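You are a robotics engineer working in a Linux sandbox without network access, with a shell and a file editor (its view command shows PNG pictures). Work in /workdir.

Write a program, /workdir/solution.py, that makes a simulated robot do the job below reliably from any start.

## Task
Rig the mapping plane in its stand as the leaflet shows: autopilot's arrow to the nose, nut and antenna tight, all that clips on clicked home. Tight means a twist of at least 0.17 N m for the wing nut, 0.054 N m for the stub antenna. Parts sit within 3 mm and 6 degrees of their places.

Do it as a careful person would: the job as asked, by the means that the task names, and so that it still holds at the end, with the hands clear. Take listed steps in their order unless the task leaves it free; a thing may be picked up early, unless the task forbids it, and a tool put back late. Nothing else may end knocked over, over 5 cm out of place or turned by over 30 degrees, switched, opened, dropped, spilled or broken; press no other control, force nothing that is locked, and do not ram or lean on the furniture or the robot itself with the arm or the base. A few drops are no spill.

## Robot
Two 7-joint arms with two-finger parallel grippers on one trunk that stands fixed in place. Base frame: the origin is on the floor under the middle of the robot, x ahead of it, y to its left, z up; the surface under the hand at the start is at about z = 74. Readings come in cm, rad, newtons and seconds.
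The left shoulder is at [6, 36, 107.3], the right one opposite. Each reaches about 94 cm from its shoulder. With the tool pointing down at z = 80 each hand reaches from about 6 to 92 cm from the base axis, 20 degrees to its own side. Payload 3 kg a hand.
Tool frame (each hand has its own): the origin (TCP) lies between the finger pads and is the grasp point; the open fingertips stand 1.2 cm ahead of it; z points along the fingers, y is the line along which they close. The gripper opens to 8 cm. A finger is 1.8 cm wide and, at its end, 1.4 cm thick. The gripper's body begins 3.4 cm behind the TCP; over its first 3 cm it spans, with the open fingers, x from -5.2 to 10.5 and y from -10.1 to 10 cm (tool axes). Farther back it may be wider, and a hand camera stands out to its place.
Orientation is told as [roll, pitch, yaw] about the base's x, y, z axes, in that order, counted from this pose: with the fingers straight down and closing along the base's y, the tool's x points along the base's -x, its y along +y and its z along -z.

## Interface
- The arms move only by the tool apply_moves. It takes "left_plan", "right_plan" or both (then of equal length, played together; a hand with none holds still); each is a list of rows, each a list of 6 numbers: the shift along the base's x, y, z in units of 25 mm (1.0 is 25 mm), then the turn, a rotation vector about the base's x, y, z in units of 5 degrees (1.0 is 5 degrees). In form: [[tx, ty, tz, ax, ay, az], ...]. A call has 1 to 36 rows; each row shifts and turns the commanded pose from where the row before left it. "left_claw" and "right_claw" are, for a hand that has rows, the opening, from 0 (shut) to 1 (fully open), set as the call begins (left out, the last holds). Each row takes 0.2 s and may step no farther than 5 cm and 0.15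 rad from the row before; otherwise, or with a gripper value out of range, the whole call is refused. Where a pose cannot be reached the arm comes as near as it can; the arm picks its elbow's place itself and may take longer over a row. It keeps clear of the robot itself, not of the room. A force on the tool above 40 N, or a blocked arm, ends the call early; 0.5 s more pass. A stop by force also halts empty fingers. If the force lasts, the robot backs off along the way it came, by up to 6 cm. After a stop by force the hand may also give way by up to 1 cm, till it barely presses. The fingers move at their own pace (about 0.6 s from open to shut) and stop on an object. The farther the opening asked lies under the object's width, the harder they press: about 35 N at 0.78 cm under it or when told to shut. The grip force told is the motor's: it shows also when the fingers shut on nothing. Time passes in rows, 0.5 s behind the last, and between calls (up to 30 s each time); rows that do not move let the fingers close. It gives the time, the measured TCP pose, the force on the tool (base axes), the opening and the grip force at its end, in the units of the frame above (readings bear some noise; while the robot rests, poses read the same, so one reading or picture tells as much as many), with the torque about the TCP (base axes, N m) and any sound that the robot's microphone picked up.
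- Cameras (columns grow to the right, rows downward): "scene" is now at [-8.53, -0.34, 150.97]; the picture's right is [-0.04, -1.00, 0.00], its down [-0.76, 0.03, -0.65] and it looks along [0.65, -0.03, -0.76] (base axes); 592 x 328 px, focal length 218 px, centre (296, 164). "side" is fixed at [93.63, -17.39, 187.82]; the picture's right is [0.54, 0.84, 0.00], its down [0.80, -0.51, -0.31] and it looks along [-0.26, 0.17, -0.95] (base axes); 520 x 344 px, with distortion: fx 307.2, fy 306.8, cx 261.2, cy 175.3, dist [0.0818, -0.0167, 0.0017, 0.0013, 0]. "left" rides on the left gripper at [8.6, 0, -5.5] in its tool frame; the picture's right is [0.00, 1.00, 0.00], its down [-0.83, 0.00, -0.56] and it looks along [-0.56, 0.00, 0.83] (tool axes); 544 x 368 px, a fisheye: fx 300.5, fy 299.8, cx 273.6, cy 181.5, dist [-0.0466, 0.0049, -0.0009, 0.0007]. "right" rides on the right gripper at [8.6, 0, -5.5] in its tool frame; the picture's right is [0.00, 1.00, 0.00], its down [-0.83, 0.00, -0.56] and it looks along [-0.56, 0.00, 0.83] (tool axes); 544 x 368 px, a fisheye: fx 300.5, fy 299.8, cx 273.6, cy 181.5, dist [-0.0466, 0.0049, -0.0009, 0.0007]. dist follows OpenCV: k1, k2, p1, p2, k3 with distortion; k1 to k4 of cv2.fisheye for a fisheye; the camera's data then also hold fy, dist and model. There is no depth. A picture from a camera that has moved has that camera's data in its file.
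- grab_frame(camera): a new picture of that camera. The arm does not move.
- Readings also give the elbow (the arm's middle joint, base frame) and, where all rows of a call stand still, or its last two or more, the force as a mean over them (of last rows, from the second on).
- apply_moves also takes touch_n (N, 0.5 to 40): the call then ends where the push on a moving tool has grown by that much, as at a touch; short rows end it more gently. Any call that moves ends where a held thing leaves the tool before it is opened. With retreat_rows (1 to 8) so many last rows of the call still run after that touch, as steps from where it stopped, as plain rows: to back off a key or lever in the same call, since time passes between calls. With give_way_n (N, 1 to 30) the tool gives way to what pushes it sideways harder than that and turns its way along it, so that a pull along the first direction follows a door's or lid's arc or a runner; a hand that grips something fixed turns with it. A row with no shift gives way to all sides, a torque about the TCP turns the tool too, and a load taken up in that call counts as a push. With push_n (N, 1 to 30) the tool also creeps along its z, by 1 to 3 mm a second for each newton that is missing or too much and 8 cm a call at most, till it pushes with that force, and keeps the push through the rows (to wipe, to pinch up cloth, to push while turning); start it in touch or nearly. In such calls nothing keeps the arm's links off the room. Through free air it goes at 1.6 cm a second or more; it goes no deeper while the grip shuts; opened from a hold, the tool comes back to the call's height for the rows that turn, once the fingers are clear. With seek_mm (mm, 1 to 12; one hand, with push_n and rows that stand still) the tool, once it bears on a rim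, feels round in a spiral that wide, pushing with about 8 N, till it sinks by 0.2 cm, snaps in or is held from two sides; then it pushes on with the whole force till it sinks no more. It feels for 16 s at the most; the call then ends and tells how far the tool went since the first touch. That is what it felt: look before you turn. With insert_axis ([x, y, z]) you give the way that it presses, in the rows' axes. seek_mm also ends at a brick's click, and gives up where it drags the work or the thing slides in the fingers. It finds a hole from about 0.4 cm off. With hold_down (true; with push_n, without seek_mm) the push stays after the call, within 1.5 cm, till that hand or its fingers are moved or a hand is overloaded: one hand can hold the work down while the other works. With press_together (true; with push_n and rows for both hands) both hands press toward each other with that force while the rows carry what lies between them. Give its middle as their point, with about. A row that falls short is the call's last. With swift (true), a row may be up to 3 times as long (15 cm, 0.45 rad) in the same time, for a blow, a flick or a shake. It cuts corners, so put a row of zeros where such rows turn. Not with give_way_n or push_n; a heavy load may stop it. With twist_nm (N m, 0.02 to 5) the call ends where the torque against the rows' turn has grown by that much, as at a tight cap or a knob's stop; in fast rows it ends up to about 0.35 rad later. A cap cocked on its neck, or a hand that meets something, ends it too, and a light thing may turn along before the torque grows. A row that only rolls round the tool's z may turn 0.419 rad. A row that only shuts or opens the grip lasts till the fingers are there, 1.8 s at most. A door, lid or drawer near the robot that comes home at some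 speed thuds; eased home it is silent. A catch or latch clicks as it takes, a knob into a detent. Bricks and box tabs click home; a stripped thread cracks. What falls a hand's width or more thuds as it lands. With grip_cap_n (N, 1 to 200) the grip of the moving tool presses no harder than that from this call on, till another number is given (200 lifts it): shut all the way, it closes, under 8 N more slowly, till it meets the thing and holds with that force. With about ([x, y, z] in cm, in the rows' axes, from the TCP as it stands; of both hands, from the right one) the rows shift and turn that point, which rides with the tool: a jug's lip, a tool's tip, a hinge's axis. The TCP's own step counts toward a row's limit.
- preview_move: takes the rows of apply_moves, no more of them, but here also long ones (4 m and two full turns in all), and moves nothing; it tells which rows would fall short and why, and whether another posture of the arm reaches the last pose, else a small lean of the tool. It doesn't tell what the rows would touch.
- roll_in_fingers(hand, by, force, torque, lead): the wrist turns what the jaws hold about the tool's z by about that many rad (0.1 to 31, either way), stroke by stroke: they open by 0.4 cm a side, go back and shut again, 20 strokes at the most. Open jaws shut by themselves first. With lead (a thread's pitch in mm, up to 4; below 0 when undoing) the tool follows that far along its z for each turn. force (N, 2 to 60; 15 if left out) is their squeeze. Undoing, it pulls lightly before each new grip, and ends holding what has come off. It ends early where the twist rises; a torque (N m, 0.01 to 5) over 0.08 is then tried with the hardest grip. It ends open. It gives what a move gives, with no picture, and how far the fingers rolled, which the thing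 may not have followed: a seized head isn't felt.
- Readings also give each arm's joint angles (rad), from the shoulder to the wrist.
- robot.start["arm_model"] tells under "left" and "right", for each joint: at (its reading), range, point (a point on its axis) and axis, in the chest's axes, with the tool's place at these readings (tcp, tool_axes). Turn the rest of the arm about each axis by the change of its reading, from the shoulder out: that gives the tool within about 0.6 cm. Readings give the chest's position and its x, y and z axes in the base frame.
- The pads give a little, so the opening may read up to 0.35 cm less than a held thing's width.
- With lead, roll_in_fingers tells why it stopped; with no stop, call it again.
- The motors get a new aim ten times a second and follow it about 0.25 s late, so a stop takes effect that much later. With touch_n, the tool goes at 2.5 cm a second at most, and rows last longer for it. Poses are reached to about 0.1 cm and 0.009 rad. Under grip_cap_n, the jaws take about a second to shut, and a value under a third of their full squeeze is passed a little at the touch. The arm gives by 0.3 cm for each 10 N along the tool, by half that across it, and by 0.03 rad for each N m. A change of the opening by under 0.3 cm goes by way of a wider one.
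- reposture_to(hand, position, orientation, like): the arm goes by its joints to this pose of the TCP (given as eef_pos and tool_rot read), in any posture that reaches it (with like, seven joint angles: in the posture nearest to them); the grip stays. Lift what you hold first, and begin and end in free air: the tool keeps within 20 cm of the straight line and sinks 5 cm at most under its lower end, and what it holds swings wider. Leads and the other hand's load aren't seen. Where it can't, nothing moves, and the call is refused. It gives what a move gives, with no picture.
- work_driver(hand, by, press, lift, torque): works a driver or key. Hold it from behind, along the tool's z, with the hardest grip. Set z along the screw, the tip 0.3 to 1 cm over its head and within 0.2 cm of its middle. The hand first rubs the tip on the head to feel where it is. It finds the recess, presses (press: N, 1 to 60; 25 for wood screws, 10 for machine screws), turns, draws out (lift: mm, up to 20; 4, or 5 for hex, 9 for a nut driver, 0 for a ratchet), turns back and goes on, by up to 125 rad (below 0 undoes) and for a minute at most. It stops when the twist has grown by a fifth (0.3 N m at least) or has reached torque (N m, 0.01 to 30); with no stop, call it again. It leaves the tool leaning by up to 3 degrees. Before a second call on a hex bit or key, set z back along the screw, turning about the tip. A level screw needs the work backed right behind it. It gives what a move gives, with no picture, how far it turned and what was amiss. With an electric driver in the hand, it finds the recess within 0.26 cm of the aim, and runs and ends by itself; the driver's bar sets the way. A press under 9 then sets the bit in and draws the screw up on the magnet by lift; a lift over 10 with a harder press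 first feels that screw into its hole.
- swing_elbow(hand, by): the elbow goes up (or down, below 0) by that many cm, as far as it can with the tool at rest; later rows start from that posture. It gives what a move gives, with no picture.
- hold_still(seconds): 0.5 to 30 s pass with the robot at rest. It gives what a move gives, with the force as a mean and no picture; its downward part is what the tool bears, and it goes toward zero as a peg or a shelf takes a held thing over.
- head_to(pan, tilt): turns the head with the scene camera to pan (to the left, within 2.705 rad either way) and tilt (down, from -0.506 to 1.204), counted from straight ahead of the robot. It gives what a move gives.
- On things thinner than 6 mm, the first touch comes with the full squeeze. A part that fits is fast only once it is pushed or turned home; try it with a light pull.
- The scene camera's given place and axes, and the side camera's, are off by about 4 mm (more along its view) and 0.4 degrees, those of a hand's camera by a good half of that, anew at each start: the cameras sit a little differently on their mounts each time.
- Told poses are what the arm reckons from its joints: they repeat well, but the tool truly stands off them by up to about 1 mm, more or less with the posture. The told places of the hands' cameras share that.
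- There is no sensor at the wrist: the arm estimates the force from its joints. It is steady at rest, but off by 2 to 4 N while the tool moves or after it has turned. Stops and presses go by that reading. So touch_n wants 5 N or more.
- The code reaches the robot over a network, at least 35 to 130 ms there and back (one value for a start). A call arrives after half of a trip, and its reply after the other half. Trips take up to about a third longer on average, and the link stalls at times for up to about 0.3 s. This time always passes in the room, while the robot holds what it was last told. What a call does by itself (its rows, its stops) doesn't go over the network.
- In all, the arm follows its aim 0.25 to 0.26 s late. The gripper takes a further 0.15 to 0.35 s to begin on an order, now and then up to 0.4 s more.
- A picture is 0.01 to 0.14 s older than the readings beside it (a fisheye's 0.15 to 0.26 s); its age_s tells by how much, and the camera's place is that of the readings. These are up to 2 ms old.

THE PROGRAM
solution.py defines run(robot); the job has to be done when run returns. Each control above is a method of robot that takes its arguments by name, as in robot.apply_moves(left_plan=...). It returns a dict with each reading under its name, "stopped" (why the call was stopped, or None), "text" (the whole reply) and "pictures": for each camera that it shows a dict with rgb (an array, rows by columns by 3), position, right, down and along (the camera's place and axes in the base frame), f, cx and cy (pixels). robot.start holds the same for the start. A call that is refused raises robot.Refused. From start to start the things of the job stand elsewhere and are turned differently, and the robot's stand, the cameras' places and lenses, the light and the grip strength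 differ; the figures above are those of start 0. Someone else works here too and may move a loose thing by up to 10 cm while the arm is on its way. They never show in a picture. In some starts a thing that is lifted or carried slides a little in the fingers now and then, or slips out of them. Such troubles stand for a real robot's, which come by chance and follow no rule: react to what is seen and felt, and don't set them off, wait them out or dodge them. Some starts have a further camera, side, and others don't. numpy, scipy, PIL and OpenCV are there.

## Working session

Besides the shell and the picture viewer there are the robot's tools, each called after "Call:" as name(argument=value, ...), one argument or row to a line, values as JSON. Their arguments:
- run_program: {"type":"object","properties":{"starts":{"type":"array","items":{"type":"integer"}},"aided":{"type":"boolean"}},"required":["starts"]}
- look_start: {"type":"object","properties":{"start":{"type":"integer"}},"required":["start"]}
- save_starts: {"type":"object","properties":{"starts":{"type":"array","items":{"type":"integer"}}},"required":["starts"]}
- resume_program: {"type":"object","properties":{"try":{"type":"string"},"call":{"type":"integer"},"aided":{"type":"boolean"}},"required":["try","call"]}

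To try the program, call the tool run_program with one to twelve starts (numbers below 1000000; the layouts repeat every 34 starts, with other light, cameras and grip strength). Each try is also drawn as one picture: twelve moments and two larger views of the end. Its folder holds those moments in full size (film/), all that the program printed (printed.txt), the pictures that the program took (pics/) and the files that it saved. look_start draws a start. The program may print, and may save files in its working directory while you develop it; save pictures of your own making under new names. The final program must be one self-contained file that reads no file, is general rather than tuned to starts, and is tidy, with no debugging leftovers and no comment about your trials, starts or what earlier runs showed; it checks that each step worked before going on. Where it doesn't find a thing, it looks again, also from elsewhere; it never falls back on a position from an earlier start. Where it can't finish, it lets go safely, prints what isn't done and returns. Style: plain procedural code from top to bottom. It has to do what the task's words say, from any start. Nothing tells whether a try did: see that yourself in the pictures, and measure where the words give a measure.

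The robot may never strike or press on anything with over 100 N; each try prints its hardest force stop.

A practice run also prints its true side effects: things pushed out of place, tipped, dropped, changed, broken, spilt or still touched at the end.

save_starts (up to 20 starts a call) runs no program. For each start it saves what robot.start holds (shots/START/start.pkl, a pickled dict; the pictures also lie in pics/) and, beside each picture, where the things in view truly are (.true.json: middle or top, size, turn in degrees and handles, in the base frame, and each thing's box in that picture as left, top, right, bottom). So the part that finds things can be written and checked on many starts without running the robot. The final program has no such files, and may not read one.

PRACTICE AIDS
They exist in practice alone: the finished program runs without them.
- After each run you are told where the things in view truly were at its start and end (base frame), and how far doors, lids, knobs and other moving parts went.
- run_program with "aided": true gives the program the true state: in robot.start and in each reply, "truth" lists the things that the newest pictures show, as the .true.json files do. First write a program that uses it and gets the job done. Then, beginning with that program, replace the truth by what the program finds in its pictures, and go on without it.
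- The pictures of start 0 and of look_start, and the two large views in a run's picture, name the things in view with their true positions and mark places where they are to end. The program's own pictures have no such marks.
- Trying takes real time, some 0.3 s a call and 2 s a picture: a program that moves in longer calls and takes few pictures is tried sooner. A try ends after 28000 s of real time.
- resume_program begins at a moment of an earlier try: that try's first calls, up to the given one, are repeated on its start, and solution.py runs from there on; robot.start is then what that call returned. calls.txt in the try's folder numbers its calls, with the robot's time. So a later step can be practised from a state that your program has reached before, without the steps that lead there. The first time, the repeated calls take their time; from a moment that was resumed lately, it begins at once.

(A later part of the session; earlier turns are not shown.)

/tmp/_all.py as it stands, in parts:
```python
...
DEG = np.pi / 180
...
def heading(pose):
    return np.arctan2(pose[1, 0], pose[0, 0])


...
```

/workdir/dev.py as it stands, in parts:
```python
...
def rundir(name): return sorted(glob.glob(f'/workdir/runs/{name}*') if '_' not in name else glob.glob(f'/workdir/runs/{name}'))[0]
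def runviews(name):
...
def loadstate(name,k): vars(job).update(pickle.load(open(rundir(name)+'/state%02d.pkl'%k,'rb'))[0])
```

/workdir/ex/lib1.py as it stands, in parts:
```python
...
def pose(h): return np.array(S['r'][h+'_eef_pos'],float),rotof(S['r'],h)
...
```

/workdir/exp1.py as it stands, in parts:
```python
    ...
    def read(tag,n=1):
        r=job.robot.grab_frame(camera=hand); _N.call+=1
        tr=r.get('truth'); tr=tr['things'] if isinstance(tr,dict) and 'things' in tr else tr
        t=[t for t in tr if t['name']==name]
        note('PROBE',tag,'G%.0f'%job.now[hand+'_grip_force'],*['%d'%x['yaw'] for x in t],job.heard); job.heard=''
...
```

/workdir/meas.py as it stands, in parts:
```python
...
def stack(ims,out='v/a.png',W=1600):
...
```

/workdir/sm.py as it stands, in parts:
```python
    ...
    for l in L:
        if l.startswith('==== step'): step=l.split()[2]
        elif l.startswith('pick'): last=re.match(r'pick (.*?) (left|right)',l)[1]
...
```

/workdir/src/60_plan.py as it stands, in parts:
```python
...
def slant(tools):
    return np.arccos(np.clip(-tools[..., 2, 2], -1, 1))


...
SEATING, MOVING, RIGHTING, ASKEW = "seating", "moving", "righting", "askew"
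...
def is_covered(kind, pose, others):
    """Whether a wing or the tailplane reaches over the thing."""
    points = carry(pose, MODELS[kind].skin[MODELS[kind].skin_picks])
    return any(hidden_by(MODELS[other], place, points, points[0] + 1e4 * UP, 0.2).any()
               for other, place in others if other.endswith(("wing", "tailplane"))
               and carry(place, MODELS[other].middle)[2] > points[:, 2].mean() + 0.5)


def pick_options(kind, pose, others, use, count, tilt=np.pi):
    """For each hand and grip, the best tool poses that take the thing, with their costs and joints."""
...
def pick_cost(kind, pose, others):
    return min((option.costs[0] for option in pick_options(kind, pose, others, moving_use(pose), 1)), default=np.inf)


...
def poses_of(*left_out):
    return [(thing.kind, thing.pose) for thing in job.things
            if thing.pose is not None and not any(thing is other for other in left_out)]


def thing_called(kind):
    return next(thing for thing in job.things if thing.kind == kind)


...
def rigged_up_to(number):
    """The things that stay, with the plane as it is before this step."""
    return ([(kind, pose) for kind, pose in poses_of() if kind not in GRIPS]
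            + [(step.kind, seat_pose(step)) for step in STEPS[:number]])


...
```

Call:
run_program(
  starts=[85,86,88,95,49,64,36,57,58,45,53,170],
)

```text
start 85: the program ran to its end; ended at 1350 s after 534 calls; force stops 0; side effects: none; picture: runs/013_start85/film.png
truly, at the start (base frame, cm): plane battery middle [62.5, 21.0, 75.7], turned 141.0 degrees; mapping camera middle [71.3, 32.3, 75.7], turned 145.0 degrees; autopilot middle [76.7, 25.0, 75.6], turned -21.0 degrees; red-banded wing middle [76.2, -37.2, 76.7], turned -5.0 degrees; wing servo middle [75.2, 8.8, 75.4], turned 145.0 degrees; green-banded wing middle [87.5, 40.6, 75.1], turned 93.0 degrees; wing servo middle [57.7, 11.4, 75.4], turned -151.0 degrees; wing clamp middle [63.9, 29.7, 74.4], turned 8.0 degrees; tailplane middle [90.0, -18.5, 74.4], turned -96.0 degrees; bay hatch middle [85.1, 13.9, 75.6], turned 84.0 degrees; gps puck middle [53.0, 15.1, 74.7], turned -27.0 degrees; wing nut middle [87.6, 6.6, 74.7], turned -121.0 degrees; tail fin middle [78.4, -10.7, 78.1], turned 72.0 degrees; stub antenna middle [64.9, -51.2, 77.0], turned -11.0 degrees; motor pod middle [56.3, -12.4, 75.7], turned 13.0 degrees; motor pod middle [52.9, -26.6, 75.7], turned -121.0 degrees
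truly, at the end (base frame, cm): plane battery middle [54.8, 0.0, 80.1], turned 90.0 degrees; mapping camera middle [59.6, -0.1, 80.1], turned 90.0 degrees; autopilot middle [63.1, 0.0, 80.0], turned -90.0 degrees; red-banded wing middle [76.2, -37.2, 76.7], turned -5.0 degrees; wing servo middle [53.8, 28.2, 75.4], turned 137.0 degrees; green-banded wing middle [62.6, 20.3, 75.7], turned -110.0 degrees; wing servo middle [56.1, 12.5, 75.4], turned -175.0 degrees; wing clamp middle [63.7, 29.7, 74.4], turned 8.0 degrees; tailplane middle [83.8, -21.5, 74.4], turned -98.0 degrees; bay hatch middle [58.4, 0.0, 81.9], turned 90.0 degrees; gps puck middle [58.4, 0.0, 83.4], turned -6.0 degrees; wing nut middle [88.4, 5.6, 74.8], turned -118.0 degrees; tail fin middle [78.4, -10.7, 78.1], turned 72.0 degrees; stub antenna middle [64.9, -51.2, 77.0], turned -11.0 degrees; motor pod middle [56.3, -12.4, 75.7], turned 13.0 degrees; motor pod middle [52.9, -26.6, 75.7], turned -121.0 degrees
Stopped: there is no way to get at the green wing. Not done: green wing, red wing, clamp, nut, servo, servo, pod, pod, winglet, winglet, tailplane, fin, antenna

start 86: the program ran to its end; ended at 1262 s after 600 calls; force stops 0; side effects: none; picture: runs/013_start86/film.png
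truly, at the start (base frame, cm): plane battery middle [77.4, 30.9, 75.7], turned -156.0 degrees; mapping camera middle [47.1, 18.1, 75.7], turned 55.0 degrees; autopilot middle [64.5, 31.7, 75.6], turned 25.0 degrees; red-banded wing middle [73.1, -46.6, 76.1], turned 13.0 degrees; wing servo middle [55.1, 8.4, 75.4], turned -88.0 degrees; green-banded wing middle [74.7, 44.7, 76.5], turned -171.0 degrees; wing servo middle [61.3, 25.1, 75.4], turned 3.0 degrees; wing clamp middle [61.3, 17.7, 74.4], turned -10.0 degrees; tailplane middle [88.7, -21.8, 74.4], turned -92.0 degrees; bay hatch middle [93.1, 24.7, 75.6], turned -74.0 degrees; gps puck middle [49.2, 27.1, 74.7], turned 160.0 degrees; wing nut middle [77.5, 13.0, 74.7], turned 127.0 degrees; tail fin middle [61.2, -16.2, 78.1], turned 179.0 degrees; stub antenna middle [66.4, -9.5, 77.0], turned 55.0 degrees; motor pod middle [52.2, -12.1, 75.7], turned 97.0 degrees; motor pod middle [60.0, -27.8, 75.7], turned -158.0 degrees
truly, at the end (base frame, cm): plane battery middle [54.7, 0.0, 80.1], turned 90.0 degrees; mapping camera middle [59.5, 0.1, 80.1], turned 90.0 degrees; autopilot middle [63.1, 0.0, 80.0], turned -90.0 degrees; red-banded wing middle [70.4, -14.3, 83.7], turned -90.0 degrees; wing servo middle [69.8, -16.5, 85.3], turned -90.0 degrees; green-banded wing middle [70.5, 14.2, 83.7], turned -90.0 degrees; wing servo middle [69.9, 16.4, 85.3], turned -90.0 degrees; wing clamp middle [70.4, 0.0, 84.2], turned -90.0 degrees; tailplane middle [86.4, -0.1, 82.4], turned -90.0 degrees; bay hatch middle [58.4, 0.1, 81.9], turned -90.0 degrees; gps puck middle [58.4, 0.1, 83.4], turned 175.0 degrees; wing nut middle [70.4, 0.0, 85.3], turned 55.0 degrees; tail fin middle [86.7, -0.1, 86.9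], turned -90.0 degrees; stub antenna middle [78.2, 0.0, 85.8], turned 63.0 degrees; motor pod middle [68.1, 9.2, 85.6], turned -90.0 degrees; motor pod middle [68.1, -9.2, 85.6], turned -91.0 degrees
The plane is rigged.

start 88: the program ran to its end; ended at 1672 s after 799 calls; force stops 0; side effects: none; picture: runs/013_start88/film.png
truly, at the start (base frame, cm): plane battery middle [58.6, 4.8, 75.7], turned 19.0 degrees; mapping camera middle [56.6, 20.6, 75.7], turned 23.0 degrees; autopilot middle [77.9, 20.0, 75.6], turned 47.0 degrees; red-banded wing middle [63.0, -53.6, 75.1], turned 160.0 degrees; wing servo middle [64.2, -19.5, 75.4], turned -37.0 degrees; green-banded wing middle [57.1, 45.4, 76.2], turned -114.0 degrees; wing servo middle [50.8, 2.7, 75.4], turned 100.0 degrees; wing clamp middle [87.6, 15.7, 74.4], turned -21.0 degrees; tailplane middle [91.0, -37.5, 74.4], turned -91.0 degrees; bay hatch middle [86.0, 34.0, 75.6], turned -42.0 degrees; gps puck middle [48.6, 9.8, 74.7], turned -46.0 degrees; wing nut middle [63.9, 12.6, 74.7], turned -120.0 degrees; tail fin middle [65.5, -35.0, 78.1], turned -30.0 degrees; stub antenna middle [88.2, -17.4, 77.0], turned 119.0 degrees; motor pod middle [53.5, -18.7, 75.7], turned -74.0 degrees; motor pod middle [52.1, -32.0, 75.7], turned -89.0 degrees
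truly, at the end (base frame, cm): plane battery middle [54.7, -4.9, 80.1], turned -90.0 degrees; mapping camera middle [59.6, -4.9, 80.1], turned -90.0 degrees; autopilot middle [63.2, -4.9, 80.0], turned -90.0 degrees; red-banded wing middle [70.2, -19.2, 83.7], turned -91.0 degrees; wing servo middle [69.6, -21.5, 85.3], turned 89.0 degrees; green-banded wing middle [70.7, 9.2, 83.7], turned -91.0 degrees; wing servo middle [70.1, 11.5, 85.3], turned 89.0 degrees; wing clamp middle [70.4, -5.0, 84.2], turned -91.0 degrees; tailplane middle [86.4, -5.1, 82.4], turned -90.0 degrees; bay hatch middle [58.4, -4.9, 81.9], turned -90.0 degrees; gps puck middle [58.4, -4.9, 83.4], turned -62.0 degrees; wing nut middle [70.4, -5.0, 85.3], turned 123.0 degrees; tail fin middle [65.5, -35.0, 78.1], turned -30.0 degrees; stub antenna middle [88.2, -17.4, 77.0], turned 119.0 degrees; motor pod middle [68.2, 4.2, 85.6], turned -91.0 degrees; motor pod middle [68.0, -14.2, 85.6], turned -91.0 degrees
Stopped: there is no way to get at the fin. Not done: fin, antenna

start 95: the program ran to its end; ended at 1986 s after 840 calls; force stops 0; side effects: none; picture: runs/013_start95/film.png
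truly, at the start (base frame, cm): plane battery middle [57.4, 17.2, 75.7], turned -3.0 degrees; mapping camera middle [53.8, 27.1, 75.7], turned -88.0 degrees; autopilot middle [63.3, 9.8, 75.6], turned 48.0 degrees; red-banded wing middle [81.6, -38.4, 76.4], turned -104.0 degrees; wing servo middle [71.3, 32.5, 75.4], turned -82.0 degrees; green-banded wing middle [70.1, 41.6, 76.7], turned -177.0 degrees; wing servo middle [92.0, 33.1, 75.4], turned -104.0 degrees; wing clamp middle [80.7, -8.9, 74.4], turned 77.0 degrees; tailplane middle [92.4, -38.2, 74.4], turned 125.0 degrees; bay hatch middle [85.6, 16.6, 75.6], turned -130.0 degrees; gps puck middle [48.6, 21.9, 74.7], turned 162.0 degrees; wing nut middle [77.9, 31.7, 74.8], turned -90.0 degrees; tail fin middle [52.9, -42.0, 78.1], turned -103.0 degrees; stub antenna middle [88.9, -16.6, 77.0], turned -180.0 degrees; motor pod middle [61.8, -16.2, 75.7], turned -155.0 degrees; motor pod middle [59.7, -29.9, 75.7], turned -93.0 degrees
truly, at the end (base frame, cm): plane battery middle [54.8, -0.1, 80.1], turned -90.0 degrees; mapping camera middle [59.6, 0.0, 80.1], turned -90.0 degrees; autopilot middle [63.2, 0.0, 80.0], turned -90.0 degrees; red-banded wing middle [70.7, -14.3, 83.7], turned -89.0 degrees; wing servo middle [70.1, -16.5, 85.3], turned 91.0 degrees; green-banded wing middle [70.4, 14.2, 83.7], turned -90.0 degrees; wing servo middle [69.8, 16.5, 85.3], turned 90.0 degrees; wing clamp middle [70.5, 0.0, 84.2], turned 90.0 degrees; tailplane middle [85.9, 8.4, 78.5], turned -90.0 degrees; bay hatch middle [58.5, 0.0, 81.9], turned -90.0 degrees; gps puck middle [58.5, 0.0, 83.4], turned 162.0 degrees; wing nut middle [70.5, 0.0, 85.3], turned -154.0 degrees; tail fin middle [52.9, -42.0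, 78.1], turned -103.0 degrees; stub antenna middle [66.0, -51.9, 77.0], turned 30.0 degrees; motor pod middle [68.1, 9.2, 85.6], turned -89.0 degrees; motor pod middle [68.2, -9.3, 85.6], turned -88.0 degrees
Stopped: the tailplane is nowhere to be seen. Not done: tailplane, fin, antenna

start 49: the program ran to its end; ended at 1231 s after 594 calls; force stops 0; side effects: none; picture: runs/013_start49/film.png
truly, at the start (base frame, cm): plane battery middle [60.7, 18.9, 75.7], turned 97.0 degrees; mapping camera middle [36.1, 34.8, 75.7], turned 143.0 degrees; autopilot middle [47.0, 18.8, 75.6], turned -43.0 degrees; red-banded wing middle [71.9, -30.7, 76.1], turned 10.0 degrees; wing servo middle [76.8, 20.3, 75.4], turned 86.0 degrees; green-banded wing middle [51.1, 59.0, 76.0], turned -11.0 degrees; wing servo middle [33.3, 44.4, 75.4], turned 55.0 degrees; wing clamp middle [75.0, 45.2, 74.4], turned 128.0 degrees; tailplane middle [89.6, -16.5, 74.4], turned 22.0 degrees; bay hatch middle [73.4, 30.7, 75.6], turned 2.0 degrees; gps puck middle [45.8, 36.1, 74.7], turned 129.0 degrees; wing nut middle [64.1, 36.2, 74.7], turned -91.0 degrees; tail fin middle [34.9, -18.5, 78.1], turned -23.0 degrees; stub antenna middle [65.7, 2.2, 77.0], turned 12.0 degrees; motor pod middle [52.9, -2.5, 75.7], turned 55.0 degrees; motor pod middle [37.0, -7.3, 75.7], turned 87.0 degrees
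truly, at the end (base frame, cm): plane battery middle [39.8, 10.0, 80.1], turned 90.0 degrees; mapping camera middle [44.6, 10.0, 80.1], turned 90.0 degrees; autopilot middle [48.2, 10.0, 80.0], turned -90.0 degrees; red-banded wing middle [55.6, -4.2, 83.7], turned -90.0 degrees; wing servo middle [55.1, -6.4, 85.3], turned 90.0 degrees; green-banded wing middle [55.6, 24.3, 83.7], turned -90.0 degrees; wing servo middle [54.9, 26.5, 85.3], turned 90.0 degrees; wing clamp middle [55.6, 10.0, 84.2], turned 90.0 degrees; tailplane middle [71.6, 10.1, 82.4], turned -90.0 degrees; bay hatch middle [43.6, 10.0, 81.9], turned -90.0 degrees; gps puck middle [43.6, 10.0, 83.4], turned 64.0 degrees; wing nut middle [55.6, 10.0, 85.3], turned -92.0 degrees; tail fin middle [71.8, 10.0, 86.9], turned -90.0 degrees; stub antenna middle [63.4, 10.0, 85.8], turned -22.0 degrees; motor pod middle [53.2, 19.2, 85.6], turned -90.0 degrees; motor pod middle [53.3, 0.9, 85.6], turned -90.0 degrees
The plane is rigged.

start 64: the program ran to its end; ended at 1698 s after 762 calls; force stops 0; side effects: none; picture: runs/013_start64/film.png
truly, at the start (base frame, cm): plane battery middle [47.9, 14.6, 75.7], turned -92.0 degrees; mapping camera middle [37.7, 13.3, 75.7], turned -3.0 degrees; autopilot middle [48.6, 41.1, 75.6], turned 75.0 degrees; red-banded wing middle [53.8, -44.0, 76.7], turned -2.0 degrees; wing servo middle [47.0, -9.9, 75.4], turned 106.0 degrees; green-banded wing middle [57.5, 32.3, 76.7], turned -1.0 degrees; wing servo middle [37.2, 20.3, 75.4], turned 100.0 degrees; wing clamp middle [48.5, 5.7, 74.4], turned 112.0 degrees; tailplane middle [86.0, -36.4, 74.4], turned -168.0 degrees; bay hatch middle [78.6, 10.3, 75.6], turned 13.0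 degrees; gps puck middle [39.7, 29.0, 74.7], turned 36.0 degrees; wing nut middle [70.8, 5.8, 74.8], turned -11.0 degrees; tail fin middle [54.1, -59.3, 78.1], turned 175.0 degrees; stub antenna middle [77.2, -19.9, 77.0], turned 61.0 degrees; motor pod middle [50.5, -18.1, 75.7], turned 174.0 degrees; motor pod middle [47.0, -30.6, 75.7], turned -90.0 degrees
truly, at the end (base frame, cm): plane battery middle [44.9, -4.9, 80.1], turned -90.0 degrees; mapping camera middle [49.7, -5.0, 80.1], turned -90.0 degrees; autopilot middle [53.3, -5.0, 80.0], turned -90.0 degrees; red-banded wing middle [60.7, -19.2, 83.7], turned -89.0 degrees; wing servo middle [60.1, -21.5, 85.3], turned 91.0 degrees; green-banded wing middle [60.5, 9.3, 83.7], turned -90.0 degrees; wing servo middle [59.9, 11.5, 85.3], turned 90.0 degrees; wing clamp middle [60.5, -4.9, 84.2], turned 90.0 degrees; tailplane middle [76.5, -5.0, 82.4], turned -90.0 degrees; bay hatch middle [48.6, -4.9, 81.9], turned -90.0 degrees; gps puck middle [48.6, -4.9, 83.4], turned -18.0 degrees; wing nut middle [60.6, -5.0, 85.3], turned -68.0 degrees; tail fin middle [76.8, -5.0, 86.9], turned -90.0 degrees; stub antenna middle [68.4, -5.0, 85.8], turned 81.0 degrees; motor pod middle [58.2, 4.2, 85.6], turned -90.0 degrees; motor pod middle [58.3, -14.2, 85.6], turned -89.0 degrees
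The plane is rigged.

start 36: the program ran to its end; ended at 2137 s after 944 calls; force stops 0; side effects: none; picture: runs/013_start36/film.png
truly, at the start (base frame, cm): plane battery middle [57.9, 14.0, 75.7], turned 76.0 degrees; mapping camera middle [54.5, 6.6, 75.7], turned 131.0 degrees; autopilot middle [42.3, 29.2, 75.6], turned -15.0 degrees; red-banded wing middle [53.1, -49.4, 76.3], turned 17.0 degrees; wing servo middle [70.8, -11.8, 75.4], turned 129.0 degrees; green-banded wing middle [82.2, 34.0, 76.2], turned 168.0 degrees; wing servo middle [57.8, 44.1, 75.4], turned -16.0 degrees; wing clamp middle [84.5, 14.0, 74.4], turned 0.0 degrees; tailplane middle [83.7, -40.3, 74.4], turned 81.0 degrees; bay hatch middle [70.9, 11.9, 75.6], turned -176.0 degrees; gps puck middle [57.3, 25.3, 74.7], turned 139.0 degrees; wing nut middle [77.6, 32.8, 74.8], turned 50.0 degrees; tail fin middle [84.7, -11.4, 78.1], turned 89.0 degrees; stub antenna middle [62.4, -24.1, 77.0], turned 135.0 degrees; motor pod middle [50.0, -16.6, 75.7], turned 12.0 degrees; motor pod middle [48.3, -31.5, 75.7], turned -90.0 degrees
truly, at the end (base frame, cm): plane battery middle [49.9, -4.9, 80.1], turned 90.0 degrees; mapping camera middle [54.6, -4.9, 80.1], turned 90.0 degrees; autopilot middle [58.2, -5.0, 80.0], turned -90.0 degrees; red-banded wing middle [65.5, -19.2, 83.7], turned -90.0 degrees; wing servo middle [65.0, -21.5, 85.3], turned -90.0 degrees; green-banded wing middle [65.6, 9.3, 83.7], turned -90.0 degrees; wing servo middle [65.1, 11.5, 85.3], turned -90.0 degrees; wing clamp middle [65.6, -5.0, 84.2], turned -90.0 degrees; tailplane middle [81.5, -5.1, 82.4], turned -90.0 degrees; bay hatch middle [53.5, -5.0, 81.9], turned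 -90.0 degrees; gps puck middle [53.5, -5.0, 83.4], turned -90.0 degrees; wing nut middle [65.5, -5.0, 85.3], turned 5.0 degrees; tail fin middle [81.8, -5.1, 86.9], turned -91.0 degrees; stub antenna middle [73.3, -5.0, 85.8], turned 134.0 degrees; motor pod middle [63.3, 4.2, 85.6], turned -91.0 degrees; motor pod middle [63.2, -14.2, 85.6], turned -90.0 degrees
The plane is rigged.

start 57: the program ran to its end; ended at 1232 s after 577 calls; force stops 0; side effects: none; picture: runs/013_start57/film.png
truly, at the start (base frame, cm): plane battery middle [70.6, 18.7, 75.7], turned -27.0 degrees; mapping camera middle [45.3, 44.6, 75.7], turned 26.0 degrees; autopilot middle [45.9, 34.4, 75.6], turned 42.0 degrees; red-banded wing middle [68.1, -33.2, 76.0], turned 178.0 degrees; wing servo middle [47.6, 26.5, 75.4], turned -165.0 degrees; green-banded wing middle [74.5, 49.0, 76.1], turned 15.0 degrees; wing servo middle [41.2, 18.6, 75.4], turned 140.0 degrees; wing clamp middle [79.3, 47.9, 74.4], turned 11.0 degrees; tailplane middle [83.6, -8.6, 74.4], turned -100.0 degrees; bay hatch middle [54.7, 24.3, 75.6], turned 174.0 degrees; gps puck middle [60.1, 45.6, 74.7], turned -91.0 degrees; wing nut middle [83.9, 21.8, 74.7], turned 145.0 degrees; tail fin middle [92.2, -19.0, 78.1], turned 162.0 degrees; stub antenna middle [61.1, -17.2, 77.0], turned 134.0 degrees; motor pod middle [50.7, -4.0, 75.7], turned -82.0 degrees; motor pod middle [50.4, -19.5, 75.7], turned -42.0 degrees
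truly, at the end (base frame, cm): plane battery middle [49.8, 10.0, 80.1], turned -90.0 degrees; mapping camera middle [54.6, 10.0, 80.1], turned 90.0 degrees; autopilot middle [58.2, 10.1, 80.0], turned -90.0 degrees; red-banded wing middle [65.4, -4.2, 83.7], turned -90.0 degrees; wing servo middle [64.9, 26.5, 85.3], turned -90.0 degrees; green-banded wing middle [65.5, 24.2, 83.7], turned -90.0 degrees; wing servo middle [64.9, -6.5, 85.3], turned 90.0 degrees; wing clamp middle [65.5, 10.0, 84.2], turned -90.0 degrees; tailplane middle [81.5, 9.9, 82.4], turned -90.0 degrees; bay hatch middle [53.5, 10.0, 81.9], turned 90.0 degrees; gps puck middle [53.5, 10.0, 83.4], turned -93.0 degrees; wing nut middle [65.5, 10.0, 85.3], turned 47.0 degrees; tail fin middle [81.7, 9.9, 86.9], turned -90.0 degrees; stub antenna middle [73.3, 10.0, 85.8], turned 160.0 degrees; motor pod middle [63.1, 19.2, 85.6], turned -90.0 degrees; motor pod middle [63.1, 0.8, 85.6], turned -90.0 degrees
The plane is rigged.

start 58: the program ran to its end; ended at 1134 s after 514 calls; force stops 0; side effects: none; picture: runs/013_start58/film.png
truly, at the start (base frame, cm): plane battery middle [40.1, 25.7, 75.7], turned -4.0 degrees; mapping camera middle [43.9, 40.2, 75.7], turned -168.0 degrees; autopilot middle [39.8, 33.4, 75.6], turned 155.0 degrees; red-banded wing middle [50.1, -31.0, 76.7], turned -5.0 degrees; wing servo middle [53.6, 25.9, 75.4], turned 178.0 degrees; green-banded wing middle [60.2, 63.4, 76.0], turned 7.0 degrees; wing servo middle [48.9, 41.9, 75.4], turned -113.0 degrees; wing clamp middle [79.8, 45.6, 74.4], turned -7.0 degrees; tailplane middle [78.3, -9.6, 74.4], turned -87.0 degrees; bay hatch middle [73.0, 31.5, 75.6], turned 26.0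 degrees; gps puck middle [53.3, 31.9, 74.7], turned 26.0 degrees; wing nut middle [54.2, 45.9, 74.7], turned 68.0 degrees; tail fin middle [68.7, -12.5, 78.1], turned -94.0 degrees; stub antenna middle [71.9, -22.6, 77.0], turned 23.0 degrees; motor pod middle [41.2, 3.4, 75.7], turned 100.0 degrees; motor pod middle [56.3, -3.4, 75.7], turned 111.0 degrees
truly, at the end (base frame, cm): plane battery middle [44.9, 15.0, 80.1], turned -90.0 degrees; mapping camera middle [49.7, 15.0, 80.1], turned -90.0 degrees; autopilot middle [53.3, 15.0, 80.0], turned -90.0 degrees; red-banded wing middle [60.5, 0.7, 83.7], turned -90.0 degrees; wing servo middle [59.9, -1.6, 85.3], turned 90.0 degrees; green-banded wing middle [60.6, 29.2, 83.7], turned -90.0 degrees; wing servo middle [60.0, 31.5, 85.3], turned -90.0 degrees; wing clamp middle [60.5, 15.0, 84.2], turned -91.0 degrees; tailplane middle [76.5, 14.9, 82.4], turned -90.0 degrees; bay hatch middle [48.5, 15.0, 81.9], turned 90.0 degrees; gps puck middle [48.5, 15.0, 83.4], turned 34.0 degrees; wing nut middle [60.5, 15.0, 85.3], turned -68.0 degrees; tail fin middle [76.7, 14.9, 86.9], turned -90.0 degrees; stub antenna middle [68.3, 14.9, 85.8], turned 1.0 degrees; motor pod middle [58.2, 5.7, 85.6], turned -90.0 degrees; motor pod middle [58.2, 24.2, 85.6], turned -90.0 degrees
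The plane is rigged.

start 45: the program ran to its end; ended at 1233 s after 587 calls; force stops 0; side effects: none; picture: runs/013_start45/film.png
truly, at the start (base frame, cm): plane battery middle [49.0, 11.7, 75.7], turned -6.0 degrees; mapping camera middle [68.5, 5.5, 75.7], turned 116.0 degrees; autopilot middle [70.4, 22.4, 75.6], turned 170.0 degrees; red-banded wing middle [51.0, -49.6, 76.2], turned -8.0 degrees; wing servo middle [54.1, 20.2, 75.4], turned -159.0 degrees; green-banded wing middle [72.4, 36.9, 76.1], turned -11.0 degrees; wing servo middle [44.7, 26.8, 75.4], turned 156.0 degrees; wing clamp middle [71.3, -13.7, 74.4], turned -95.0 degrees; tailplane middle [80.0, -22.6, 74.4], turned -94.0 degrees; bay hatch middle [77.4, 19.1, 75.6], turned -2.0 degrees; gps puck middle [58.5, 47.6, 74.7], turned 68.0 degrees; wing nut middle [74.7, 5.7, 74.7], turned 82.0 degrees; tail fin middle [85.1, -43.5, 78.1], turned -21.0 degrees; stub antenna middle [63.6, -17.1, 77.0], turned -111.0 degrees; motor pod middle [40.8, -22.3, 75.7], turned -122.0 degrees; motor pod middle [56.4, -28.8, 75.7], turned 160.0 degrees
truly, at the end (base frame, cm): plane battery middle [44.7, -5.0, 80.1], turned -90.0 degrees; mapping camera middle [49.5, -5.0, 80.1], turned 90.0 degrees; autopilot middle [53.1, -5.0, 80.0], turned -90.0 degrees; red-banded wing middle [60.3, -19.2, 83.7], turned -90.0 degrees; wing servo middle [59.7, -21.5, 85.3], turned 90.0 degrees; green-banded wing middle [60.5, 9.3, 83.7], turned -90.0 degrees; wing servo middle [59.9, 11.5, 85.3], turned 90.0 degrees; wing clamp middle [60.4, -5.0, 84.2], turned -90.0 degrees; tailplane middle [76.4, -5.0, 82.4], turned -90.0 degrees; bay hatch middle [48.4, -5.0, 81.9],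 turned -90.0 degrees; gps puck middle [48.4, -5.0, 83.4], turned 55.0 degrees; wing nut middle [60.4, -5.0, 85.3], turned 24.0 degrees; tail fin middle [76.7, -5.1, 86.9], turned -90.0 degrees; stub antenna middle [68.2, -5.0, 85.8], turned -2.0 degrees; motor pod middle [58.1, 4.2, 85.6], turned -90.0 degrees; motor pod middle [58.0, -14.2, 85.6], turned -90.0 degrees
The plane is rigged.

start 53: the program ran to its end; ended at 1160 s after 542 calls; force stops 0; side effects: none; picture: runs/013_start53/film.png
truly, at the start (base frame, cm): plane battery middle [51.2, 15.0, 75.7], turned -88.0 degrees; mapping camera middle [53.3, -4.6, 75.7], turned 128.0 degrees; autopilot middle [48.9, 26.7, 75.6], turned -108.0 degrees; red-banded wing middle [49.7, -42.3, 76.5], turned -19.0 degrees; wing servo middle [52.4, 20.3, 75.4], turned 178.0 degrees; green-banded wing middle [39.6, 50.5, 76.1], turned -91.0 degrees; wing servo middle [72.4, 24.3, 75.4], turned -126.0 degrees; wing clamp middle [67.8, 13.3, 74.4], turned 19.0 degrees; tailplane middle [71.1, -21.8, 74.4], turned 9.0 degrees; bay hatch middle [72.7, 36.4, 75.6], turned -102.0 degrees; gps puck middle [41.9, 19.4, 74.7], turned -99.0 degrees; wing nut middle [80.9, 19.2, 74.7], turned 36.0 degrees; tail fin middle [72.6, -3.7, 78.1], turned -114.0 degrees; stub antenna middle [70.4, -32.8, 77.0], turned -47.0 degrees; motor pod middle [43.2, -7.6, 75.7], turned -89.0 degrees; motor pod middle [49.0, -21.8, 75.7], turned 171.0 degrees
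truly, at the end (base frame, cm): plane battery middle [44.7, 5.0, 80.1], turned -90.0 degrees; mapping camera middle [49.5, 5.0, 80.1], turned -90.0 degrees; autopilot middle [53.1, 5.0, 80.0], turned -90.0 degrees; red-banded wing middle [60.5, -9.3, 83.7], turned -90.0 degrees; wing servo middle [59.8, -11.5, 85.3], turned -90.0 degrees; green-banded wing middle [60.6, 19.2, 83.7], turned -90.0 degrees; wing servo middle [60.1, 21.4, 85.3], turned -90.0 degrees; wing clamp middle [60.5, 5.0, 84.2], turned 90.0 degrees; tailplane middle [76.5, 4.9, 82.4], turned -90.0 degrees; bay hatch middle [48.5, 5.0, 81.9], turned -90.0 degrees; gps puck middle [48.5, 5.0, 83.4], turned -124.0 degrees; wing nut middle [60.5, 5.0, 85.3], turned -35.0 degrees; tail fin middle [76.7, 4.9, 86.9], turned -90.0 degrees; stub antenna middle [68.3, 4.9, 85.8], turned -44.0 degrees; motor pod middle [58.2, 14.2, 85.6], turned -90.0 degrees; motor pod middle [58.1, -4.2, 85.6], turned -90.0 degrees
The plane is rigged.

start 170: the program ran to its end; ended at 1049 s after 483 calls; force stops 0; side effects: none; picture: runs/013_start170/film.png
truly, at the start (base frame, cm): plane battery middle [50.7, 21.3, 75.7], turned -116.0 degrees; mapping camera middle [47.4, 30.6, 75.7], turned -39.0 degrees; autopilot middle [38.3, 31.4, 75.6], turned 179.0 degrees; red-banded wing middle [55.5, -41.6, 75.9], turned -162.0 degrees; wing servo middle [63.1, 43.6, 75.4], turned 111.0 degrees; green-banded wing middle [71.9, 51.0, 76.2], turned -1.0 degrees; wing servo middle [70.4, 32.7, 75.4], turned -147.0 degrees; wing clamp middle [81.4, 44.6, 74.4], turned -145.0 degrees; tailplane middle [87.2, -25.7, 74.4], turned 38.0 degrees; bay hatch middle [72.7, 22.3, 75.6], turned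 -95.0 degrees; gps puck middle [42.0, 36.6, 74.7], turned 3.0 degrees; wing nut middle [77.0, 30.2, 74.8], turned -60.0 degrees; tail fin middle [52.3, -2.6, 78.1], turned -97.0 degrees; stub antenna middle [52.4, 1.3, 77.0], turned 23.0 degrees; motor pod middle [40.0, -2.9, 75.7], turned 35.0 degrees; motor pod middle [45.7, -18.6, 75.7], turned -140.0 degrees
truly, at the end (base frame, cm): plane battery middle [44.8, 10.0, 80.1], turned -90.0 degrees; mapping camera middle [49.7, 10.0, 80.1], turned -90.0 degrees; autopilot middle [53.2, 10.0, 80.0], turned -90.0 degrees; red-banded wing middle [60.6, -4.2, 83.7], turned -89.0 degrees; wing servo middle [60.0, 26.5, 85.3], turned 90.0 degrees; green-banded wing middle [60.6, 24.3, 83.7], turned -90.0 degrees; wing servo middle [60.1, -6.5, 85.3], turned -89.0 degrees; wing clamp middle [60.5, 10.0, 84.2], turned -90.0 degrees; tailplane middle [76.6, 10.1, 82.4], turned -90.0 degrees; bay hatch middle [48.6, 10.0, 81.9], turned -90.0 degrees; gps puck middle [48.6, 10.0, 83.4], turned -5.0 degrees; wing nut middle [60.6, 10.0, 85.3], turned -125.0 degrees; tail fin middle [76.8, 10.0, 86.9], turned -90.0 degrees; stub antenna middle [68.4, 10.0, 85.8], turned 50.0 degrees; motor pod middle [58.2, 19.3, 85.6], turned -91.0 degrees; motor pod middle [58.2, 0.8, 85.6], turned -89.0 degrees
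The plane is rigged.
```

```bash
cd /workdir; python sm.py 013 900
```

```text
36 (2) 2:slid(autopilot) 3:T[stopped in row 3 (right hand): held thing left tool] 3:ex(servo 0.72) 3:T[hatch is not where it was] 3:ex(hatch 0.95) 3:ex(hatch 0.90) 3:ex(hatch 0.93) 3:T[stopped in row 12 (left hand): held thing left tool] 3:ex(hatch 0.95) 3:ex(hatch 0.82) 3:ex(hatch 0.42) 3:seek 3:seek 3:seek 3:seek 3:T[hatch does not go in] 3:slid(hatch) 3:seek 3:slid(hatch) 3:seek 3:seek 3:seek 3:T[hatch does not go in] 3:slid(hatch) 3:seek 3:seek 3:seek 3:seek 3:T[hatch does not go in] 6:ex(nut 0.76) 6:ex(servo 0.69) 6:slid(red wing) 10:T[fingers did not get around servo] 10:ex(servo 0.77) 10:T[fingers did not get around servo] 10:ex(servo 0.74) 10:slid(servo) 10:ex(servo 0.80) 11:slid(pod) 16:slid(fin) 17:slid(antenna) cpu 111 real 3200
45 (11) 3:slid(pod) 3:ex(pod 0.83) 4:seek 14:slid(winglet) 14:seek 14:seek 14:seek 14:seek 14:T[winglet does not go in] 17:seek cpu 43 real 1949
49 (15) 0:slid(battery) 0:ex(battery 1.05) 0:slid(battery) 2:ex(autopilot 1.05) 3:slid(pod) 3:ex(pod 0.79) 3:slid(winglet) 3:ex(winglet 0.67) 3:seek 3:slid(hatch) 15:seek cpu 56 real 1825
53 (19) 0:ex(battery 1.11) 1:ex(camera 1.10) 10:!!  !REFUSED reposture_to Trouble('it found no way there; nothing moved' 10:!!  !REFUSED reposture_to Trouble('it found no way there; nothing moved' 10:!!  !REFUSED reposture_to Trouble('it found no way there; nothing moved' 13:T[winglet is not where it was] 13:ex(winglet 0.57) cpu 47 real 1772
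57 (23) 6:slid(fin) 6:ex(fin 0.77) 16:T[fingers did not get around fin] 16:ex(fin 0.67) cpu 54 real 1878
58 (24) 0:slid(battery) 3:slid(winglet) 3:ex(winglet 0.63) 3:slid(servo) 3:ex(servo 0.81) 6:T[stopped in row 7 (right hand): held thing left tool] 6:ex(red wing) cpu 49 real 1721
64 (30) 0:T[stopped in row 7 (left hand): held thing left tool] 0:ex(battery 1.08) 0:ex(battery 1.09) 0:ex(battery 1.00) 0:T[battery slipped out] 0:ex(battery 0.98) 3:slid(winglet) 3:ex(winglet 0.75) 3:ex(servo 0.78) 3:ex(servo 0.77) 6:T[pod is not where it was] 6:ex(pod 0.78) 6:T[stopped in row 3 (left hand): held thing left tool] 6:ex(pod 0.74) 6:ex(pod 0.72) 11:T[pod slipped out] 11:ex(pod 0.73) 15:slid(tailplane) cpu 77 real 2402
85 (17) 3:T[tailplane is not where it was] 3:ex(tailplane 0.84) 3:ex(nut 0.87) 3:ex(nut 0.80) 3:ex(nut 0.92) 3:slid(servo) 3:ex(servo 0.76) 5:ex(nut 0.92) 5:ex(nut 0.91) 5:T[stopped in row 28 (left hand): held thing left tool] 5:ex(green wing) 5:T[there is no way to get at green wing] 5:ex(green wing) 5:T[there is no way to get at green wing] 5:ex(green wing) 5:T[there is no way to get at green wing] 5:ex(green wing) 5:T[there is no way to get at green wing] 5:ex(green wing) 5:T[there is no way to get at green wing] 5:ex(green wing) 5:T[there is no way to get at green wing] 5:ex(green wing) 5:T[there is no way to get at green wing] 5:ex(green wing) 5:T[there is no way to get at green wing] 5:ex(green wing) 5:T[there is no way to get at green wing] cpu 324 real 1636
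86 (18) 0:T[battery is not where it was] 0:ex(battery 1.01) 0:slid(battery) 2:slid(autopilot) 3:seek 15:seek cpu 55 real 1902
88 (20) 2:heard: thud row 16 ( 2:T[stopped in row 16 (left hand): held thing left tool] 2:ex(autopilot 0.99) 2:ex(autopilot 0.94) 2:ex(autopilot 1.10) 9:T[stopped in row 3 (right hand): held thing left tool] 9:ex(servo 0.72) 9:heard: thud row 12 ( 9:T[stopped in row 12 (right hand): held thing left tool] 9:ex(servo 0.72) 9:slid(servo) 9:ex(servo 0.85) 15:slid(tailplane) 16:T[there is no way to get at fin] 16:ex(fin 0.63) 16:T[there is no way to get at fin] 16:ex(fin 0.67) 16:T[there is no way to get at fin] 16:ex(fin 0.65) 16:T[there is no way to get at fin] 16:ex(fin 0.64) 16:T[there is no way to get at fin] 16:ex(fin 0.66) 16:T[there is no way to get at fin] 16:ex(fin 0.66) 16:T[there is no way to get at fin] 16:ex(fin 0.68) 16:T[there is no way to get at fin] 16:ex(fin 0.68) 16:T[there is no way to get at fin] 16:ex(fin 0.65) 16:T[there is no way to get at fin] cpu 107 real 2235
95 (27) 9:seek 10:slid(servo) 12:T[pod is not where it was] 12:ex(pod 0.73) 15:seek 15:T[tailplane does not sit right] 15:slid(tailplane) 15:slid(tailplane) 15:T[tailplane does not sit right] 15:ex(tailplane 0.92) 15:T[there is no way to get at tailplane] 15:ex(tailplane 0.00) 15:ex(tailplane 0.13) 15:ex(tailplane 0.05) cpu 419 real 2954
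170 (0) 8:T[nut is not where it was] 8:ex(nut 0.93) cpu 42 real 1623
```

```bash
cd /workdir && cat > st.sh <<'EOF'
#!/bin/bash
# st.sh RUN STEP : log of one step
awk -v s="==== step $2 " 'index($0,"==== step")==1{f=(index($0,s)==1)} f' runs/$1/log.txt | sed 's/ tight .*//; s/| hardest press.*//'
EOF
chmod +x st.sh; grep "^pick\|^slide\|==== step" runs/013_start88/log.txt | cut -c1-28 | tr '\n' ';' | sed 's/==== step//g; s/ cost[^;]*//g; s/ call[^;]*//g'; echo; cat > dbg6.py <<'EOF'
from dev import *
loadstate('013_start88',16)
part=thing_called('fin'); print(part.pose[:3,3],part.moves)
print([(n,round(pick_cost(part.kind,part.pose,rigged_up_to(n)),1)) for n in (0,6,7,14,15,16)])
o=pick_options('fin',part.pose,poses_of(part),MOVING,4); print([(x.hand,x.costs,slant(x.tools)/DEG) for x in o])
print([(k,p[:3,3].round(1)) for k,p in poses_of() if k in('rest','antenna')])
EOF
timeout 500 python dbg6.py
```

```text
 0 battery;pick battery right; 1 camera;pick camera right; 2 autopilot;pick autopilot left;pick nut left;pick autopilot right;pick autopilot left;pick autopilot left; 3 hatch;pick hatch left; 4 gps;pick gps right; 5 green wing;pick green wing left; 6 red wing;slide tailplane right [-6.50;pick winglet right;pick servo right;pick red wing right; 7 clamp;pick clamp left;pick clamp left; 8 nut;pick nut left; 9 servo;pick servo right;pick servo right;pick servo right;pick servo left; 10 servo;pick servo right; 11 pod;pick pod left; 12 pod;pick pod right; 13 winglet;pick winglet left; 14 winglet;pick winglet right;pick winglet right; 15 tailplane;pick tailplane right;pick tailplane right; 16 fin;
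[ 65.321 -35.18   73.964] 0
[(0, np.float64(0.0)), (6, np.float64(0.0)), (7, inf), (14, inf), (15, inf), (16, inf)]
[]
[('rest', array([67.4, 38. , 74. ])), ('rest', array([ 68.6, -44.5,  73.9])), ('antenna', array([ 88.3, -17.3,  74. ]))]
```

```bash
cd /workdir && cat > dbg6.py <<'EOF'
from dev import *
for k in (6,7,12,14,15,16):
    loadstate('013_start88',k)
    part=thing_called('fin'); print(k,part.pose[:3,3],heading(part.pose)/DEG,thing_called('red wing').pose[:3,3],heading(thing_called('red wing').pose)/DEG,[(n,round(float(pick_cost(part.kind,part.pose,rigged_up_to(n))),1)) for n in (6,7,15)])
    o=pick_options('fin',part.pose,rigged_up_to(15),MOVING,4); print([(x.hand,x.hold.floor,x.costs,slant(x.tools)/DEG) for x in o], is_covered('fin',part.pose,rigged_up_to(7)))
EOF
timeout 500 python dbg6.py
```

```text
6 [ 65.321 -35.18   73.964] 60.29629336914898 [ 76.374 -58.596  73.874] -110.0193074484813 [(6, 0.2), (7, 1.4), (15, 1.9)]
[('right', 4.6, array([1.88 , 1.924, 1.924, 1.941]), array([36.   , 30.   , 30.   ,  8.001])), ('right', 6.2, array([2.838, 2.901, 3.097, 3.157]), array([16.   ,  8.001, 30.   , 24.   ])), ('right', 7.2, array([3.122, 3.74 ]), array([16.   ,  8.001]))] False
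7 [ 65.321 -35.18   73.964] 60.29629336914898 [70.406 -4.946 82.548] -0.011607607493412555 [(6, 0.0), (7, 1.2), (15, 1.7)]
[('right', 4.6, array([1.73 , 1.774, 1.931, 1.942]), array([36., 30., 16., 41.])), ('right', 6.2, array([2.688, 2.947, 3.007, 3.208]), array([16., 30., 24., 36.]))] False
12 [ 65.321 -35.18   73.964] 60.29629336914898 [70.605 -5.014 82.667] -0.5268580225464471 [(6, 0.2), (7, 1.4), (15, 1.9)]
[('right', 4.6, array([1.88 , 1.924, 1.941, 2.081]), array([36.   , 30.   ,  8.001, 16.   ])), ('right', 6.2, array([2.838, 2.901, 3.097, 3.157]), array([16.   ,  8.001, 30.   , 24.   ])), ('right', 7.2, array([3.122, 3.74 ]), array([16.   ,  8.001]))] False
14 [ 65.321 -35.18   73.964] 60.29629336914898 [70.573 -5.023 82.668] -0.5318687965773169 [(6, 0.2), (7, 1.4), (15, 1.9)]
[('right', 4.6, array([1.88 , 1.924, 1.941, 2.081]), array([36.   , 30.   ,  8.001, 16.   ])), ('right', 6.2, array([2.838, 2.901, 3.097, 3.157]), array([16.   ,  8.001, 30.   , 24.   ])), ('right', 7.2, array([3.122, 3.74 ]), array([16.   ,  8.001]))] False
15 [ 65.321 -35.18   73.964] 60.29629336914898 [70.61  -4.996 82.604] -0.8618338201936311 [(6, 0.0), (7, 1.2), (15, 1.7)]
[('right', 4.6, array([1.73 , 1.774, 1.791, 1.931]), array([36.   , 30.   ,  8.001, 16.   ])), ('right', 6.2, array([2.688, 2.751, 2.947, 3.007]), array([16.   ,  8.001, 30.   , 24.   ])), ('right', 7.2, array([2.972, 3.59 ]), array([16.   ,  8.001]))] False
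16 [ 65.321 -35.18   73.964] 60.29629336914898 [70.61  -4.996 82.604] -0.8618338201936311 [(6, 0.0), (7, inf), (15, inf)]
[] True
```

```bash
cd /workdir && ./st.sh 013_start85 5 | grep -v "^  #\|^  view\|^refit" | cut -c1-200 | head -24; ./st.sh 013_start85 3 | grep "^slid\|^pick\|^exam" | cut -c1-100; cat > ex.py <<'EOF'
"""ex.py RUN kind nth : the views of the nth examination"""
from dev import *
name,kind,k=sys.argv[1],sys.argv[2],int(sys.argv[3])
V=runviews(name); L=open(rundir(name)+'/log.txt').read()
n=int(re.findall(r'view (\d+)\nexamined '+kind,L)[k]); print(n)
vs=[V[k] for k in range(n-3,n+1)]
stack([cv2.resize(gam(v.image,.8),None,fx=.72,fy=.72,interpolation=cv2.INTER_AREA) for v in vs])
EOF
python ex.py 013_start85 "green wing" 0
```

```text
==== step 5 green wing call 305 cpu 73 real 749
slide nut left [0.00 9.00 0.00] tilt 41.40
mended [-0.09 0.45 -0.55] [-0.50 -0.13 -0.08]
slid 0.00
looked for nut 0 (0.85 0.15 0.15) [88.25 5.86 73.93]
joints off [-0.18 0.03 0.32 -0.02 -0.45 0.03 0.20]
examined nut 0.92 [88.32 5.68 74.69] up [0.00 -0.00 1.00] ((0.92 0) (0.92 0) (0.92 0) (0.92 0) (0.88 180) (0.88 180) (0.88 180) (0.87 180) (0.74 90) (0.74 90) (0.74 90) (0.74 90))
slide nut left [0.00 9.00 0.00] tilt 41.40
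mended [-0.09 0.47 -0.54] [-0.40 -0.07 -0.11]
slid 0.00
looked for nut 0 (0.83 0.14 0.13) [88.33 5.60 75.56]
joints off [0.19 0.06 -0.46 -0.03 0.52 0.03 -0.15]
joints off [-0.29 0.08 0.54 -0.02 -0.75 0.07 0.31]
examined nut 0.91 [88.36 5.54 74.71] up [0.00 0.00 1.00] ((0.91 0) (0.91 0) (0.91 0) (0.91 0) (0.89 180) (0.89 180) (0.89 180) (0.88 180) (0.69 90) (0.68 90) (0.68 90) (0.68 90))
pick green wing left cost 1.22 [-0.60 9.20 2.25] w 2.30  tilt 16.00 to [70.33 -0.11 82.59] lean 0.14 0.13
joints off [0.36 0.10 -0.61 -0.03 0.66 0.10 -0.27]
TROUBLE stopped in row 28 (left hand): the held thing left the tool; the commanded pose is now the measured one
joints off [-0.49 0.10 0.64 -0.01 -0.44 0.06 0.24]
joints off [0.54 0.11 -0.68 -0.01 0.46 0.06 -0.26]
looked for green wing 0 (0.84) [57.93 6.89 76.49]
joints off [-0.56 0.06 0.60 -0.01 -0.24 0.02 0.16]
examined green wing 0.83 [62.52 20.32 75.69] up [0.22 0.02 -0.97] ((0.53 178) (0.17 1) (0.10 180) (0.07 0) (0.02 0) (0.01 0) (0.00 180) (-0.01 180))
TROUBLE there is no way to get at the green wing
looked for green wing 0 (0.91) [57.84 6.83 76.49]
pick winglet right cost -2.66 [0.50 0.00 3.05] w 0.50  tilt 0.03 to [75.62 -51.96 74.00] lean 0.11 0
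slide tailplane right [-4.60 -4.60 0.00] tilt 19.91
examined tailplane 0.84 [83.78 -21.49 74.35] up [0.00 0.00 1.00] ((0.84 0) (0.33 0) (0.01 0) (0.01 0
pick hatch left cost -1.50 [0.00 0.00 1.55] w 5.60  tilt 16.00 to [70.00 56.00 74.00] lean 0.19 0.00
slide nut left [-3.44 8.31 0.00] tilt 32.10
slid 0.00
examined nut 0.87 [87.65 6.44 74.69] up [-0.01 0.00 1.00] ((0.87 1) (0.87 1) (0.86 1) (0.86 1) (0.82
slide nut left [-3.44 8.31 0.00] tilt 37.69
slid 0.00
examined nut 0.80 [87.76 6.31 74.69] up [0.01 -0.00 1.00] ((0.80 0) (0.80 0) (0.80 0) (0.80 0) (0.74
slide nut left [0.00 9.00 0.00] tilt 37.69
slid 0.00
examined nut 0.92 [88.13 5.82 74.64] up [-0.00 0.00 1.00] ((0.92 0) (0.92 0) (0.92 0) (0.92 0) (0.88
pick servo left cost 1.73 [0.00 0.00 1.91] w 1.88 ASKEW tilt 37.22 to [54.00 28.00 74.00] lean 0.19 
examined servo 0.76 [53.81 28.11 75.41] up [0.00 -0.00 1.00] ((0.76 0) (0.75 0) (0.65 180) (0.65 180
pick hatch left cost 0.09 [0.00 0.00 1.55] w 5.60  tilt 0.00 to [58.36 0.08 80.14] lean 0.07 0.09
125
```

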